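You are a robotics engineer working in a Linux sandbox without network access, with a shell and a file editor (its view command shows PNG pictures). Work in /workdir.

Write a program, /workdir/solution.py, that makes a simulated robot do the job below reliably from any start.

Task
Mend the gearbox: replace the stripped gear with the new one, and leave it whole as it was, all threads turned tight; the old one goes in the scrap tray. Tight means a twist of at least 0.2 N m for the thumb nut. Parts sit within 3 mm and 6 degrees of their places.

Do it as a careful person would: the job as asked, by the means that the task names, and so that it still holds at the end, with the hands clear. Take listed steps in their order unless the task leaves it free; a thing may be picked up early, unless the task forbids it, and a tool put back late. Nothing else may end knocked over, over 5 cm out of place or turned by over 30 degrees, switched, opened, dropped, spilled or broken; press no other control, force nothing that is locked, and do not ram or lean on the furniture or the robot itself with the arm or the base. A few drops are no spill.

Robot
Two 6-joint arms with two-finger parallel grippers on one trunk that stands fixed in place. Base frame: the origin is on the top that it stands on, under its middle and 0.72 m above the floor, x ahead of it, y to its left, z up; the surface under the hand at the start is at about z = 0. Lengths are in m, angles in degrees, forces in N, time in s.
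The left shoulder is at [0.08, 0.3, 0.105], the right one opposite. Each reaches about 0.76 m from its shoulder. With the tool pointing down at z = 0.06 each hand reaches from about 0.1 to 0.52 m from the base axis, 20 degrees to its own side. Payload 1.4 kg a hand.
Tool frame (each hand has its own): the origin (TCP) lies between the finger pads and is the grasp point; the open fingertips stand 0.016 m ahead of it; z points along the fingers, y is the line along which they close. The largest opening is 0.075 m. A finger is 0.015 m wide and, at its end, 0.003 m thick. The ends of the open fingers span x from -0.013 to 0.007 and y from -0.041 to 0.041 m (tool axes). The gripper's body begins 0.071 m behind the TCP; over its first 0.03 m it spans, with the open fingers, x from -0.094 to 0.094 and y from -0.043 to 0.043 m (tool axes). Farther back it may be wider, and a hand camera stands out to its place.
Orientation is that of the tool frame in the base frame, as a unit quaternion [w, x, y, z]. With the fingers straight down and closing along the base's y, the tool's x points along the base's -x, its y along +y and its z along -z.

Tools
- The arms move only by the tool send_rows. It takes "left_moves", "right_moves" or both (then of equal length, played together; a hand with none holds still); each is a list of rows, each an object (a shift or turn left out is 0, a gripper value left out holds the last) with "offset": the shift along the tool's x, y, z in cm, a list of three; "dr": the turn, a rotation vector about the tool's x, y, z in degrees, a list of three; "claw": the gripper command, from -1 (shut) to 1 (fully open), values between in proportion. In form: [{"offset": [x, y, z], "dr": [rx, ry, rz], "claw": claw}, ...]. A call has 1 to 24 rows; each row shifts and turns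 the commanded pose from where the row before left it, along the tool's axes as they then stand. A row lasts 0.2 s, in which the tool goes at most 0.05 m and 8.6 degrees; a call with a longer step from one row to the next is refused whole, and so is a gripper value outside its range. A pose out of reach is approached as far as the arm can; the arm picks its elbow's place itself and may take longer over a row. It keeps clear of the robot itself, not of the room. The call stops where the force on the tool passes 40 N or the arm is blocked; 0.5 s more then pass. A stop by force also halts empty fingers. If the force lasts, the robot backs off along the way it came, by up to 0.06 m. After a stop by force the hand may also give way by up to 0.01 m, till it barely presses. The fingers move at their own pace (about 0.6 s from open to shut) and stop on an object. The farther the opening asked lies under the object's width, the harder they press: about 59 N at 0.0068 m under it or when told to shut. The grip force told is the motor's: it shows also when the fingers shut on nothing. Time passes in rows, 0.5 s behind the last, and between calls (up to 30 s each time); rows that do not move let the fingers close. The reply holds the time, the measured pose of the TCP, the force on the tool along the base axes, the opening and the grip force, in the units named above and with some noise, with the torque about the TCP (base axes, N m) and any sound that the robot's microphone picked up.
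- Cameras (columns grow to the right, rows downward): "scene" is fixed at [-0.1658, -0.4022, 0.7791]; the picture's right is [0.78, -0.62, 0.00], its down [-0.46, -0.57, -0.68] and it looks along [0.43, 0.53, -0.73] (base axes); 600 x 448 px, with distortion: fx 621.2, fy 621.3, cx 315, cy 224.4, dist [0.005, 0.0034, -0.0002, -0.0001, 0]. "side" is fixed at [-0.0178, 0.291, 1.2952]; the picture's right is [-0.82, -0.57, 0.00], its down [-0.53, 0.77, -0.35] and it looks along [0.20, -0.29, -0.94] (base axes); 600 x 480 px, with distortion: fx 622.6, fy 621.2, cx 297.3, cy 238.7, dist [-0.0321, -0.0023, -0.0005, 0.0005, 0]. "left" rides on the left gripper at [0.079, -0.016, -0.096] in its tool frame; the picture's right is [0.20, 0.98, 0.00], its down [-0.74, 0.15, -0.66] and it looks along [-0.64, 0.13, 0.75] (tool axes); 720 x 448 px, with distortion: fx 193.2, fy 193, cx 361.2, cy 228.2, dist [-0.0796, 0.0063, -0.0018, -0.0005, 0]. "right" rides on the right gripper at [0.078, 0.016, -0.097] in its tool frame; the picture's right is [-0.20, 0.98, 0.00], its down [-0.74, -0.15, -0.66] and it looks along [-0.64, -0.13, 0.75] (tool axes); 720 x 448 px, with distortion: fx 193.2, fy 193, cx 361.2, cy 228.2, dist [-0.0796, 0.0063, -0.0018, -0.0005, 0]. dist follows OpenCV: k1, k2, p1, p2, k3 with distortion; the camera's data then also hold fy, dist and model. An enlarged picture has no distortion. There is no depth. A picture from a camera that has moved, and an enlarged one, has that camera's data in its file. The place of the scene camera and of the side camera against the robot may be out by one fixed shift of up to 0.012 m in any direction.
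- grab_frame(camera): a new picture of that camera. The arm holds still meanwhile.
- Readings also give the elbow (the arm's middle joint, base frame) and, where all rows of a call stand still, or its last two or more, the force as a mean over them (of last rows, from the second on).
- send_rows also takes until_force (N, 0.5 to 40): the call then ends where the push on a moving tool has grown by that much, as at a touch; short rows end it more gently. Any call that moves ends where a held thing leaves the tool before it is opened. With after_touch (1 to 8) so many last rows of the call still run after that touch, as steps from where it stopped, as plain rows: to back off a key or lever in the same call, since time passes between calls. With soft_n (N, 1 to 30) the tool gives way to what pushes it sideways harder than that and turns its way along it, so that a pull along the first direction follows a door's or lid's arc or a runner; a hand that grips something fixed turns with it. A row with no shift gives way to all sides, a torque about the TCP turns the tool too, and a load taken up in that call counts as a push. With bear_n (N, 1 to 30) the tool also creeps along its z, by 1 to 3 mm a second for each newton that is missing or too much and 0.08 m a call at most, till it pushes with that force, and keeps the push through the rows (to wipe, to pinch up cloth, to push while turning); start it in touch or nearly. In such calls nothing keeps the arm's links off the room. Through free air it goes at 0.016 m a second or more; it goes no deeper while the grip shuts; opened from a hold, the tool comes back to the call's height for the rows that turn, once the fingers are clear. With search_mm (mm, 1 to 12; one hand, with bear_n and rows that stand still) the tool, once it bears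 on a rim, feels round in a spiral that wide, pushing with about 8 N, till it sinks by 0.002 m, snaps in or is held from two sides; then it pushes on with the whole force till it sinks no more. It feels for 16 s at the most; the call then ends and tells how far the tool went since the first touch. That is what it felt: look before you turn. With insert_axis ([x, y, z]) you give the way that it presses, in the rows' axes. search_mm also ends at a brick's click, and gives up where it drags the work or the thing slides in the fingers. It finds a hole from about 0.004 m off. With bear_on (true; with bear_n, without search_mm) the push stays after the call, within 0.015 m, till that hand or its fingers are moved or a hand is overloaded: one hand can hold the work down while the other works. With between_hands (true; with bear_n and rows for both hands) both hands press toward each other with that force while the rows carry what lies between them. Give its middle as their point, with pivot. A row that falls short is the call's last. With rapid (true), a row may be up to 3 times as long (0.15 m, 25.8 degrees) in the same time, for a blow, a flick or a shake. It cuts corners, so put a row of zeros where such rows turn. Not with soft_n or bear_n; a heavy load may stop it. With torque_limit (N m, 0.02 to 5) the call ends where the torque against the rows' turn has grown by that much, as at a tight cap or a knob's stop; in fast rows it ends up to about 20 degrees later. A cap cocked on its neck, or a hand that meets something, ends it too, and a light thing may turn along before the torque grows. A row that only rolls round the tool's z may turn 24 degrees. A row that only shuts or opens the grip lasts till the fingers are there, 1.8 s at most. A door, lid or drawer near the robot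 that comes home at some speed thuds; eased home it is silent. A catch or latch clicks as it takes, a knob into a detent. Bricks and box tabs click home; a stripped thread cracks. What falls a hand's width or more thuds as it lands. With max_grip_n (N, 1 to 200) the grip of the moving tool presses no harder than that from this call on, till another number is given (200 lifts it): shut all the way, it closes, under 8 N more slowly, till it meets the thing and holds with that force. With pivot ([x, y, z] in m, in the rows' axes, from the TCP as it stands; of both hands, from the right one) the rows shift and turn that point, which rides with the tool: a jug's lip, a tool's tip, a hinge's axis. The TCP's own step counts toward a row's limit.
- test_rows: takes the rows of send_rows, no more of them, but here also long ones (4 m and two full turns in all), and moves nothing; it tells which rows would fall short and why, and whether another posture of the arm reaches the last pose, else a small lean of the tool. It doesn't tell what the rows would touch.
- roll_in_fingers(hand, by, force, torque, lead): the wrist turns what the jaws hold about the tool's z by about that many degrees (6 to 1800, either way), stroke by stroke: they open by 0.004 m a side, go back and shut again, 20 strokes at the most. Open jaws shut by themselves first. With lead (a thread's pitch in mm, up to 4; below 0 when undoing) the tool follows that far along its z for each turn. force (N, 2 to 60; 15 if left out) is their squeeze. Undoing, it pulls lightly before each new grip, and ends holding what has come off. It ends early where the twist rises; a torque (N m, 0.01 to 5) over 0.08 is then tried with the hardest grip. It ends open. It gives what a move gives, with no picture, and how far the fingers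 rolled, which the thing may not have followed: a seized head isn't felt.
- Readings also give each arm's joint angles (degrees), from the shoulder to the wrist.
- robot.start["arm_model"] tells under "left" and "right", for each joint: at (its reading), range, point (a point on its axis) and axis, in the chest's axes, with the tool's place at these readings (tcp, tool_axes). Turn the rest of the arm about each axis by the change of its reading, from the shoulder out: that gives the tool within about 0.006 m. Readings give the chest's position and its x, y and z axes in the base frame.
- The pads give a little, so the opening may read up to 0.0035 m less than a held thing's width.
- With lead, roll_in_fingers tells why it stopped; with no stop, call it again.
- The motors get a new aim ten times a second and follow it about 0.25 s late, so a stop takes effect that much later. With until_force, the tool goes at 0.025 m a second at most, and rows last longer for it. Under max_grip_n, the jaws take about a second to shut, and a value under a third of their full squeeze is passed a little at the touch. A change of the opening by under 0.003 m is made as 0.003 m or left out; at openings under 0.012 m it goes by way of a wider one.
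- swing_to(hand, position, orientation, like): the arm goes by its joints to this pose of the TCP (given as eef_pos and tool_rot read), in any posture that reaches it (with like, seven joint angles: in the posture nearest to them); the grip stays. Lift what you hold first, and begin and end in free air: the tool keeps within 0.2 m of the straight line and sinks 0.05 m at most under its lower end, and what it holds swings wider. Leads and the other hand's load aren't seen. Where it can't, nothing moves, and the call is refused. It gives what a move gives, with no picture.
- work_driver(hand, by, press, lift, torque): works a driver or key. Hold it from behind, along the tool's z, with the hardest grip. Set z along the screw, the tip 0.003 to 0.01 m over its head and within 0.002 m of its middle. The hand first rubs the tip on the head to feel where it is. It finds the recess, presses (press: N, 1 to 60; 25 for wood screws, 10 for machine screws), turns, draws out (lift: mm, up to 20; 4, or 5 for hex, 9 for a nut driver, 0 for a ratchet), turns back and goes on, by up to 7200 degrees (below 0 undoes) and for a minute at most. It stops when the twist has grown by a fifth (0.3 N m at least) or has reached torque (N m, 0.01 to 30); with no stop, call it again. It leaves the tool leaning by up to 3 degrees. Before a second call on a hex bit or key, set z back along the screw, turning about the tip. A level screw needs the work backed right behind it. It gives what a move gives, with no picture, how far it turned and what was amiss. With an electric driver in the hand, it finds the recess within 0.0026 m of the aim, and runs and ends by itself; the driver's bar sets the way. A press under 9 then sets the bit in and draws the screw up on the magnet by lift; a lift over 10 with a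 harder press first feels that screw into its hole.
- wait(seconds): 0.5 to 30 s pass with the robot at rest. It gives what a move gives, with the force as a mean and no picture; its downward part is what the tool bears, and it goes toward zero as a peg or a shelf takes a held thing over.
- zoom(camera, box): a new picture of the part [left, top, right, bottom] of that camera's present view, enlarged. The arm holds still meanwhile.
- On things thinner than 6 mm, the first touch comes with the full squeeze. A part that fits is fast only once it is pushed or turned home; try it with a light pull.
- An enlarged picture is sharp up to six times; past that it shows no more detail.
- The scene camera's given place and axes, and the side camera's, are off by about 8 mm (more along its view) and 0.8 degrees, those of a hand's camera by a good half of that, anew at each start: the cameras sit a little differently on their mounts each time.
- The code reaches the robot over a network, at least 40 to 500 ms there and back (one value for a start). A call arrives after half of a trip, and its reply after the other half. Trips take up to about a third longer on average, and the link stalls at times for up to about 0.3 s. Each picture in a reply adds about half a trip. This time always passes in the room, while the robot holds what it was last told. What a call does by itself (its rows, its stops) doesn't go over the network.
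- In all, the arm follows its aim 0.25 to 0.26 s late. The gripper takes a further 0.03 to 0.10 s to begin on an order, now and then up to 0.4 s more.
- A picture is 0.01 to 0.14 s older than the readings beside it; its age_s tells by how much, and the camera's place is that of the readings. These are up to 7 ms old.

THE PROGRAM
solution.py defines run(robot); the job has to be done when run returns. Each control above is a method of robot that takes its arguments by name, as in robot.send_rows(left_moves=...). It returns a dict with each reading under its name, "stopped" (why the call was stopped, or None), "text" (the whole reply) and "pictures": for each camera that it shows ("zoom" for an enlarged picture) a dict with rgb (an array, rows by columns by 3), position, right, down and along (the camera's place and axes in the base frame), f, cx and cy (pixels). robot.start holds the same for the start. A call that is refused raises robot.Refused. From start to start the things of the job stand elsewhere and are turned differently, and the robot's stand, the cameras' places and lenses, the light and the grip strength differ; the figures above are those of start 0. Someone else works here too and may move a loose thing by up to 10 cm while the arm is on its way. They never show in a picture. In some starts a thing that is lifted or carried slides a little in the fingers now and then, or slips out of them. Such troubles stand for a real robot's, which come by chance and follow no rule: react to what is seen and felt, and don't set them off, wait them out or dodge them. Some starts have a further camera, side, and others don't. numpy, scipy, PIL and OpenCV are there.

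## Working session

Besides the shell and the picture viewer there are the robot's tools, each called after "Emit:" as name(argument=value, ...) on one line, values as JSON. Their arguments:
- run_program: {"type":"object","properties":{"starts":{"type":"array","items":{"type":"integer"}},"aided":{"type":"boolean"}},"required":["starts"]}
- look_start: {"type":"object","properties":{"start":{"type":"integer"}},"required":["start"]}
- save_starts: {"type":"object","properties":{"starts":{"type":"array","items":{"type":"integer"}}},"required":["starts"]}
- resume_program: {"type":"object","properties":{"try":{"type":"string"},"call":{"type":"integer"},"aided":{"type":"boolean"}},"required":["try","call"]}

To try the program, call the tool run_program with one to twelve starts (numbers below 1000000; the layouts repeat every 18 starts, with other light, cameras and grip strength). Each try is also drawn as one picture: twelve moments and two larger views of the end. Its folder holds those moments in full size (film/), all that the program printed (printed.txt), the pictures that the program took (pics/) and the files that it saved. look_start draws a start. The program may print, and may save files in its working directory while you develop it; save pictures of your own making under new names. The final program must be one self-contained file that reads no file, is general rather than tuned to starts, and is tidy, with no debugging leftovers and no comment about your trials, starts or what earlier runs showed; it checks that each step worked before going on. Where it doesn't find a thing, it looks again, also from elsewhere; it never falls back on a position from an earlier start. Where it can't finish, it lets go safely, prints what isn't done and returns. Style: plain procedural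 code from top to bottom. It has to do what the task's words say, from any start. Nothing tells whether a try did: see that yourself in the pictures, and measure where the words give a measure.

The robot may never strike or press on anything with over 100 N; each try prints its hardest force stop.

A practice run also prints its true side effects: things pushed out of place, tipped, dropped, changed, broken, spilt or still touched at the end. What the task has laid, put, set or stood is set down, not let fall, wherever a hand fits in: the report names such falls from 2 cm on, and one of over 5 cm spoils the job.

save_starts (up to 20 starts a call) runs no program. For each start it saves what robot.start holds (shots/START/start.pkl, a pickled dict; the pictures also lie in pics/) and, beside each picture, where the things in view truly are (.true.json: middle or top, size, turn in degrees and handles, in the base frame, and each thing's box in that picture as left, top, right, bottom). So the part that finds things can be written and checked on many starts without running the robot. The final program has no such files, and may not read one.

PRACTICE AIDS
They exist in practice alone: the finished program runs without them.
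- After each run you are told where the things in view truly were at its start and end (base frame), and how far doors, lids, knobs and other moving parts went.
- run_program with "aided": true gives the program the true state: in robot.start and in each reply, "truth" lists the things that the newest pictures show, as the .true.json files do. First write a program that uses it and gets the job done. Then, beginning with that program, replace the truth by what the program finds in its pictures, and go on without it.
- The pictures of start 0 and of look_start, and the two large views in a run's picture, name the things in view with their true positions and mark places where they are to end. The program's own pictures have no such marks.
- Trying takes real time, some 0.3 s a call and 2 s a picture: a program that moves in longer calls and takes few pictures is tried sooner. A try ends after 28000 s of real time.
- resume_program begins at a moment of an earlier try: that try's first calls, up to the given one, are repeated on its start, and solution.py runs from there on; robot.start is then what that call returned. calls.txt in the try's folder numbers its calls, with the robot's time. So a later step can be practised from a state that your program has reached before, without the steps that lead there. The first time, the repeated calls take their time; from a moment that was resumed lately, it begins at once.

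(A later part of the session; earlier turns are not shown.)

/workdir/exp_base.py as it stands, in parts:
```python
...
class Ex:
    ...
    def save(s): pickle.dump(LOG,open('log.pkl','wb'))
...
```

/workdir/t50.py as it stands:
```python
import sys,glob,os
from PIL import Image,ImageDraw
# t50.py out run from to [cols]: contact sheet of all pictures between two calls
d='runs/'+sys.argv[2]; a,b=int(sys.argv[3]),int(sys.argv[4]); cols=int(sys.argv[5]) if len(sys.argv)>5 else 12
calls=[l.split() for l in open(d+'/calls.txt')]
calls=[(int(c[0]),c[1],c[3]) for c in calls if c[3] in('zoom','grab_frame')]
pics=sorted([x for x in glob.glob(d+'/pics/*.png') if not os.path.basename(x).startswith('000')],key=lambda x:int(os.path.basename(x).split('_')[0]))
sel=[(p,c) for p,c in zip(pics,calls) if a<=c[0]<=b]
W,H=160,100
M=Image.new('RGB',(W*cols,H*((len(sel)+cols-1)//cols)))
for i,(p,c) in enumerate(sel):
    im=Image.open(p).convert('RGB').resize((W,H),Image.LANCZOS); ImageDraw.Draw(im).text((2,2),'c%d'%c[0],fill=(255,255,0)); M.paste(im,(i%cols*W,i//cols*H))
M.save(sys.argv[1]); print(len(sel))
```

View /workdir/v/m.png

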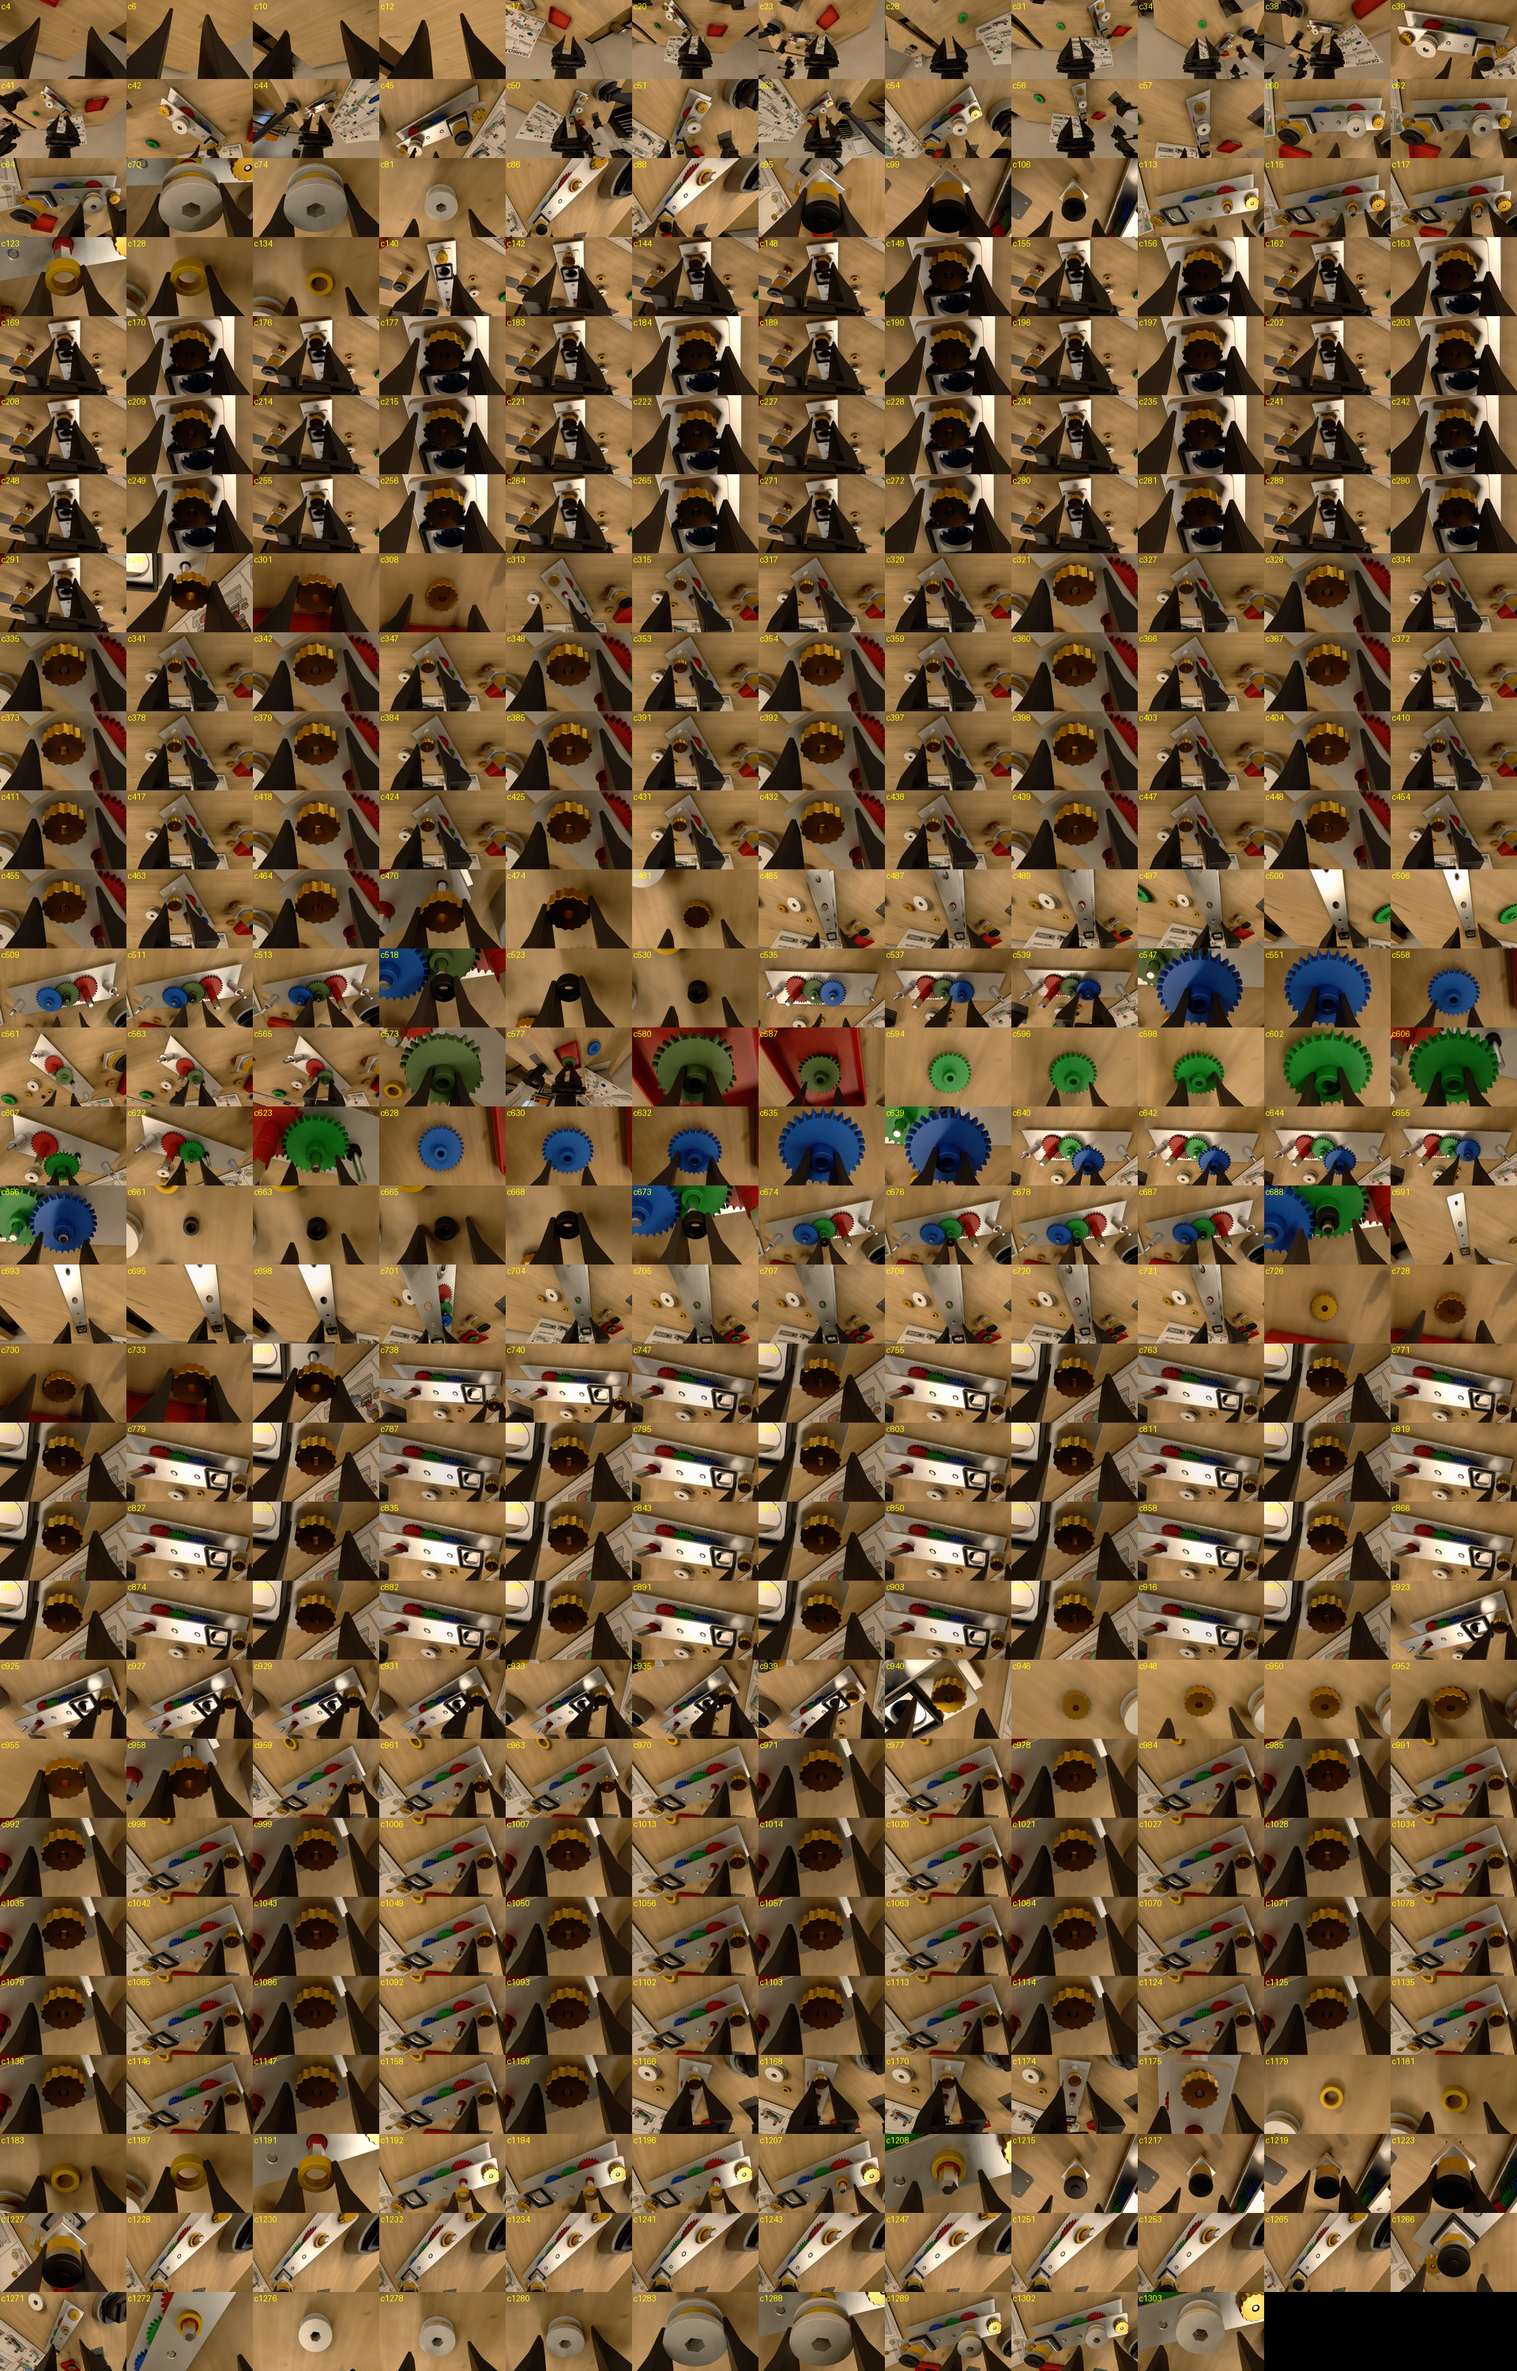

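```bash
cd /workdir && python3 t50.py v/a1.png 058_start1022 600 660 12; python3 t50.py v/a2.png 059_start1024 480 540 12; python3 t50.py v/a3.png 059_start1030 470 530 12; python3 t50.py v/a4.png 058_start1018 895 944 12; python3 t50.py v/a5.png 058_start1021 1089 1138 12; python3 t50.py v/a6.png 059_start1024 884 933 12; python3 t50.py v/a7.png 059_start1026 570 600 12; python3 t50.py v/a8.png 059_start1027 625 652 12
python3 - <<'E'
from PIL import Image,ImageDraw
names=['1022 spacer','1024 spacer','1030 spacer','1018 collar','1021 collar','1024 collar','1026 cover','1027 cover']
ims=[Image.open('/workdir/v/a%d.png'%i) for i in range(1,9)]
M=Image.new('RGB',(1920,sum(i.height+14 for i in ims))); y=0
for n,i in zip(names,ims):
    ImageDraw.Draw(M).text((2,y+1),n,fill=(255,255,255)); M.paste(i,(0,y+14)); y+=i.height+14
M.save('/workdir/v/m.png')
E
```

```text
19
19
21
13
13
12
12
10
```

View /workdir/v/m.png

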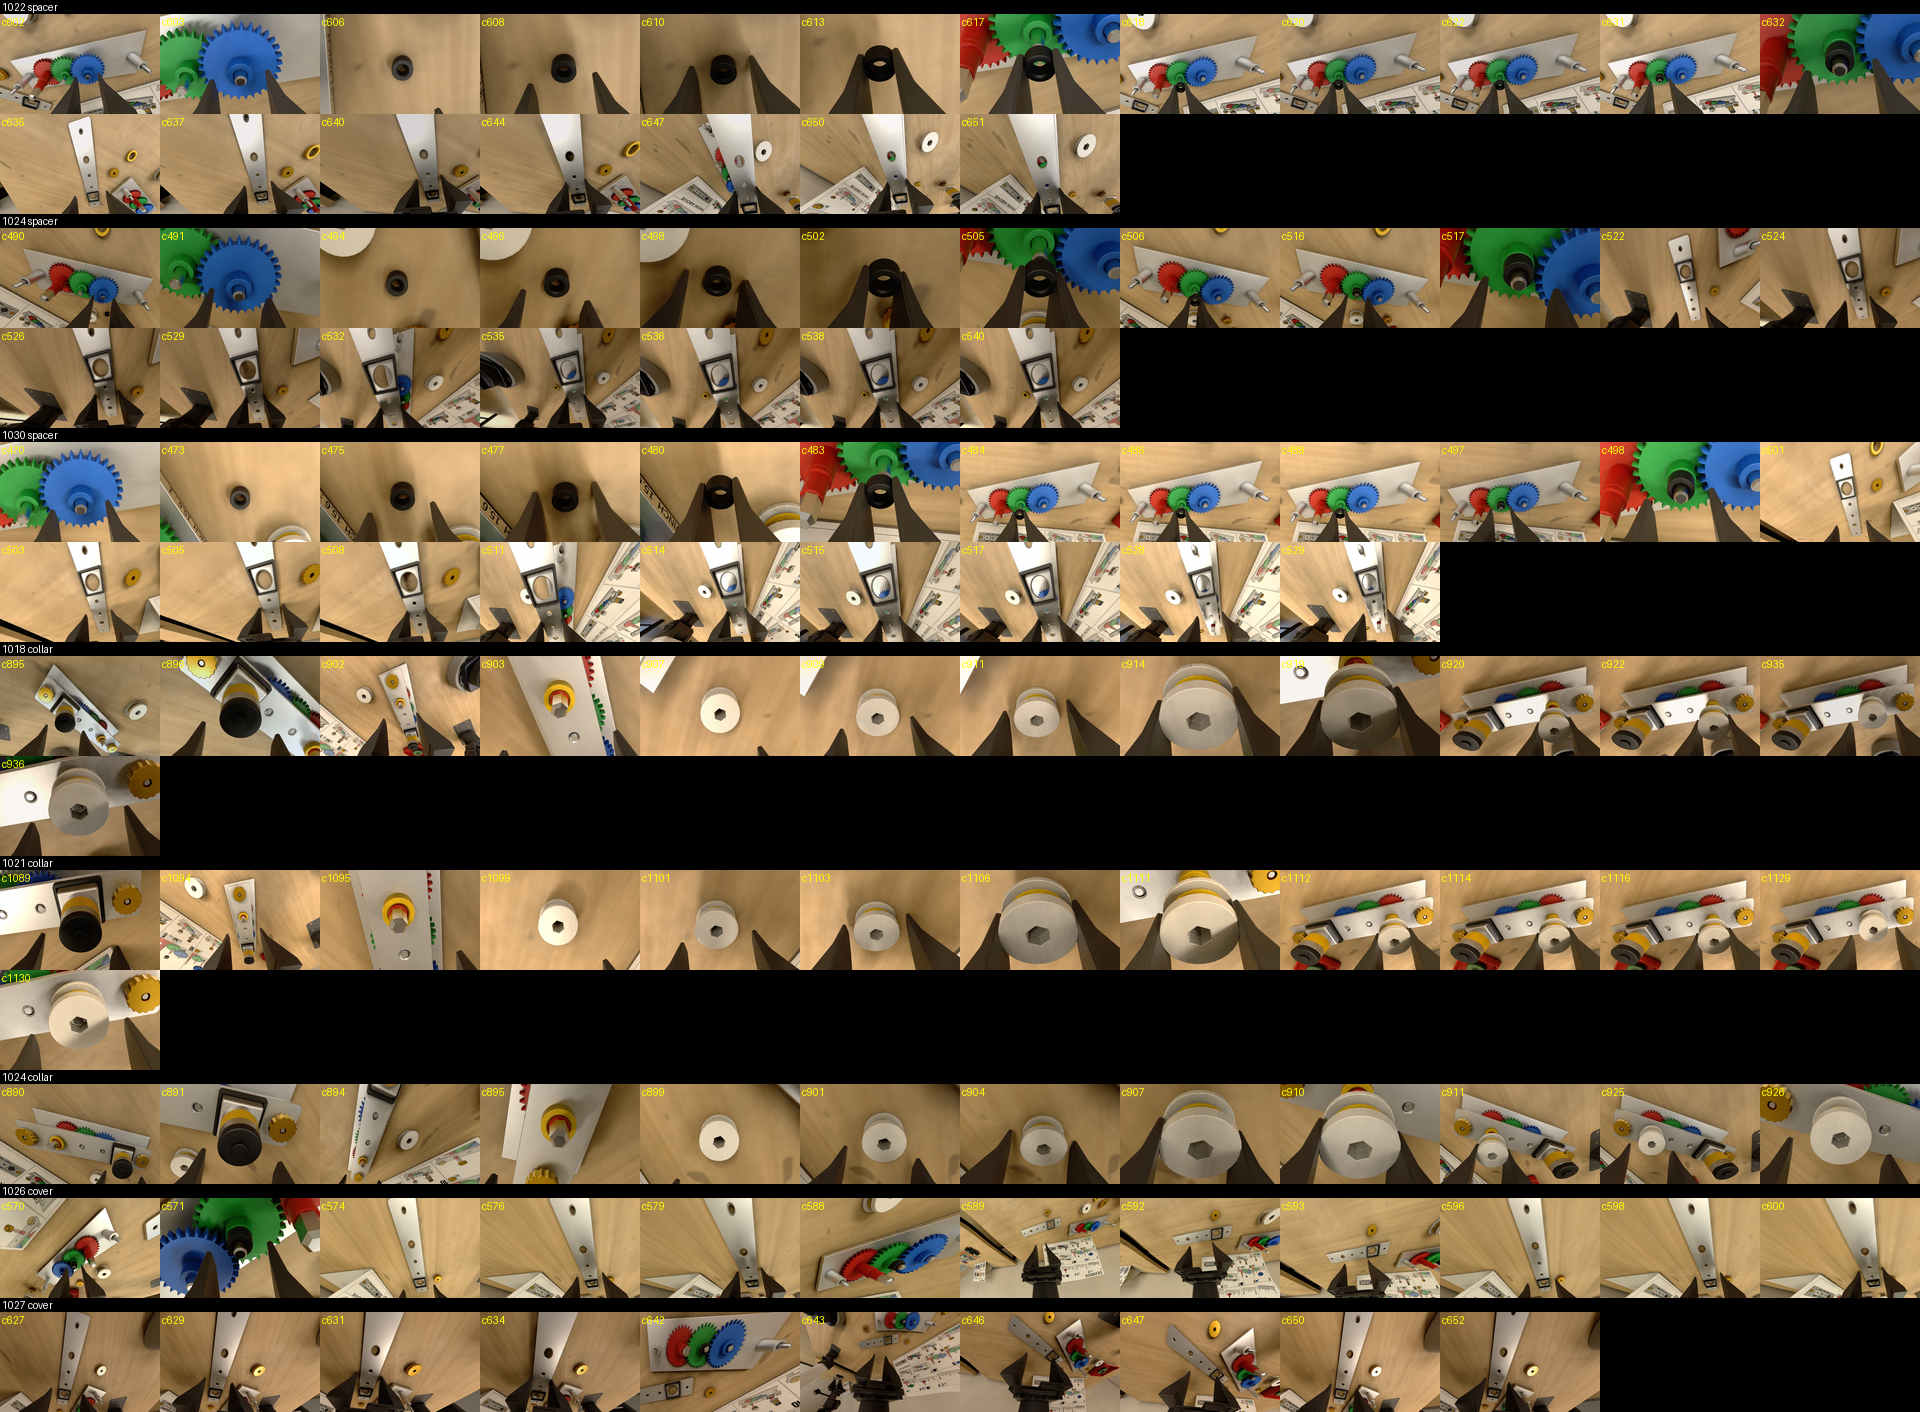

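```bash
cd /workdir && cmp solution.py old/final_v12.py && echo same; grep -nE "^(import|from) " solution.py; grep -nE "open\(|pickle|imwrite|imread|np\.(save|load)|truth|TODO|debug|\bsay\(" solution.py; grep -n "print(" solution.py; head -20 solution.py
```

```text
same
7:import itertools
9:import cv2
10:import numpy as np
11:from scipy.spatial import ConvexHull, cKDTree
12:from scipy.spatial.transform import Rotation
2372:            print('While letting go:', trouble)
2377:            print('While withdrawing:', trouble)
2392:        print('The gearbox is mended, and the stripped gear lies in the scrap tray.')
2394:        print('Stopped: %s. Not done: %s.' % (trouble, ', '.join('%s to the %s' % step for step in steps)))
"""Mends the winch gearbox: strips it down, swaps the green gear and builds it up again.

Every hand camera is first located against its own fingers. Edge models of the parts are then
fitted to its pictures, which gives the true place of the hand against the gearbox and of the
part in the hand. Model sizes are in mm, everything else is in m and radians.
"""
import itertools

import cv2
import numpy as np
from scipy.spatial import ConvexHull, cKDTree
from scipy.spatial.transform import Rotation

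MM = 0.001
DEG = np.pi / 180
HANDS = ('left', 'right')
JOINTS = [0, 1, 3, 4, 5, 6]
EYE = np.eye(4)
```

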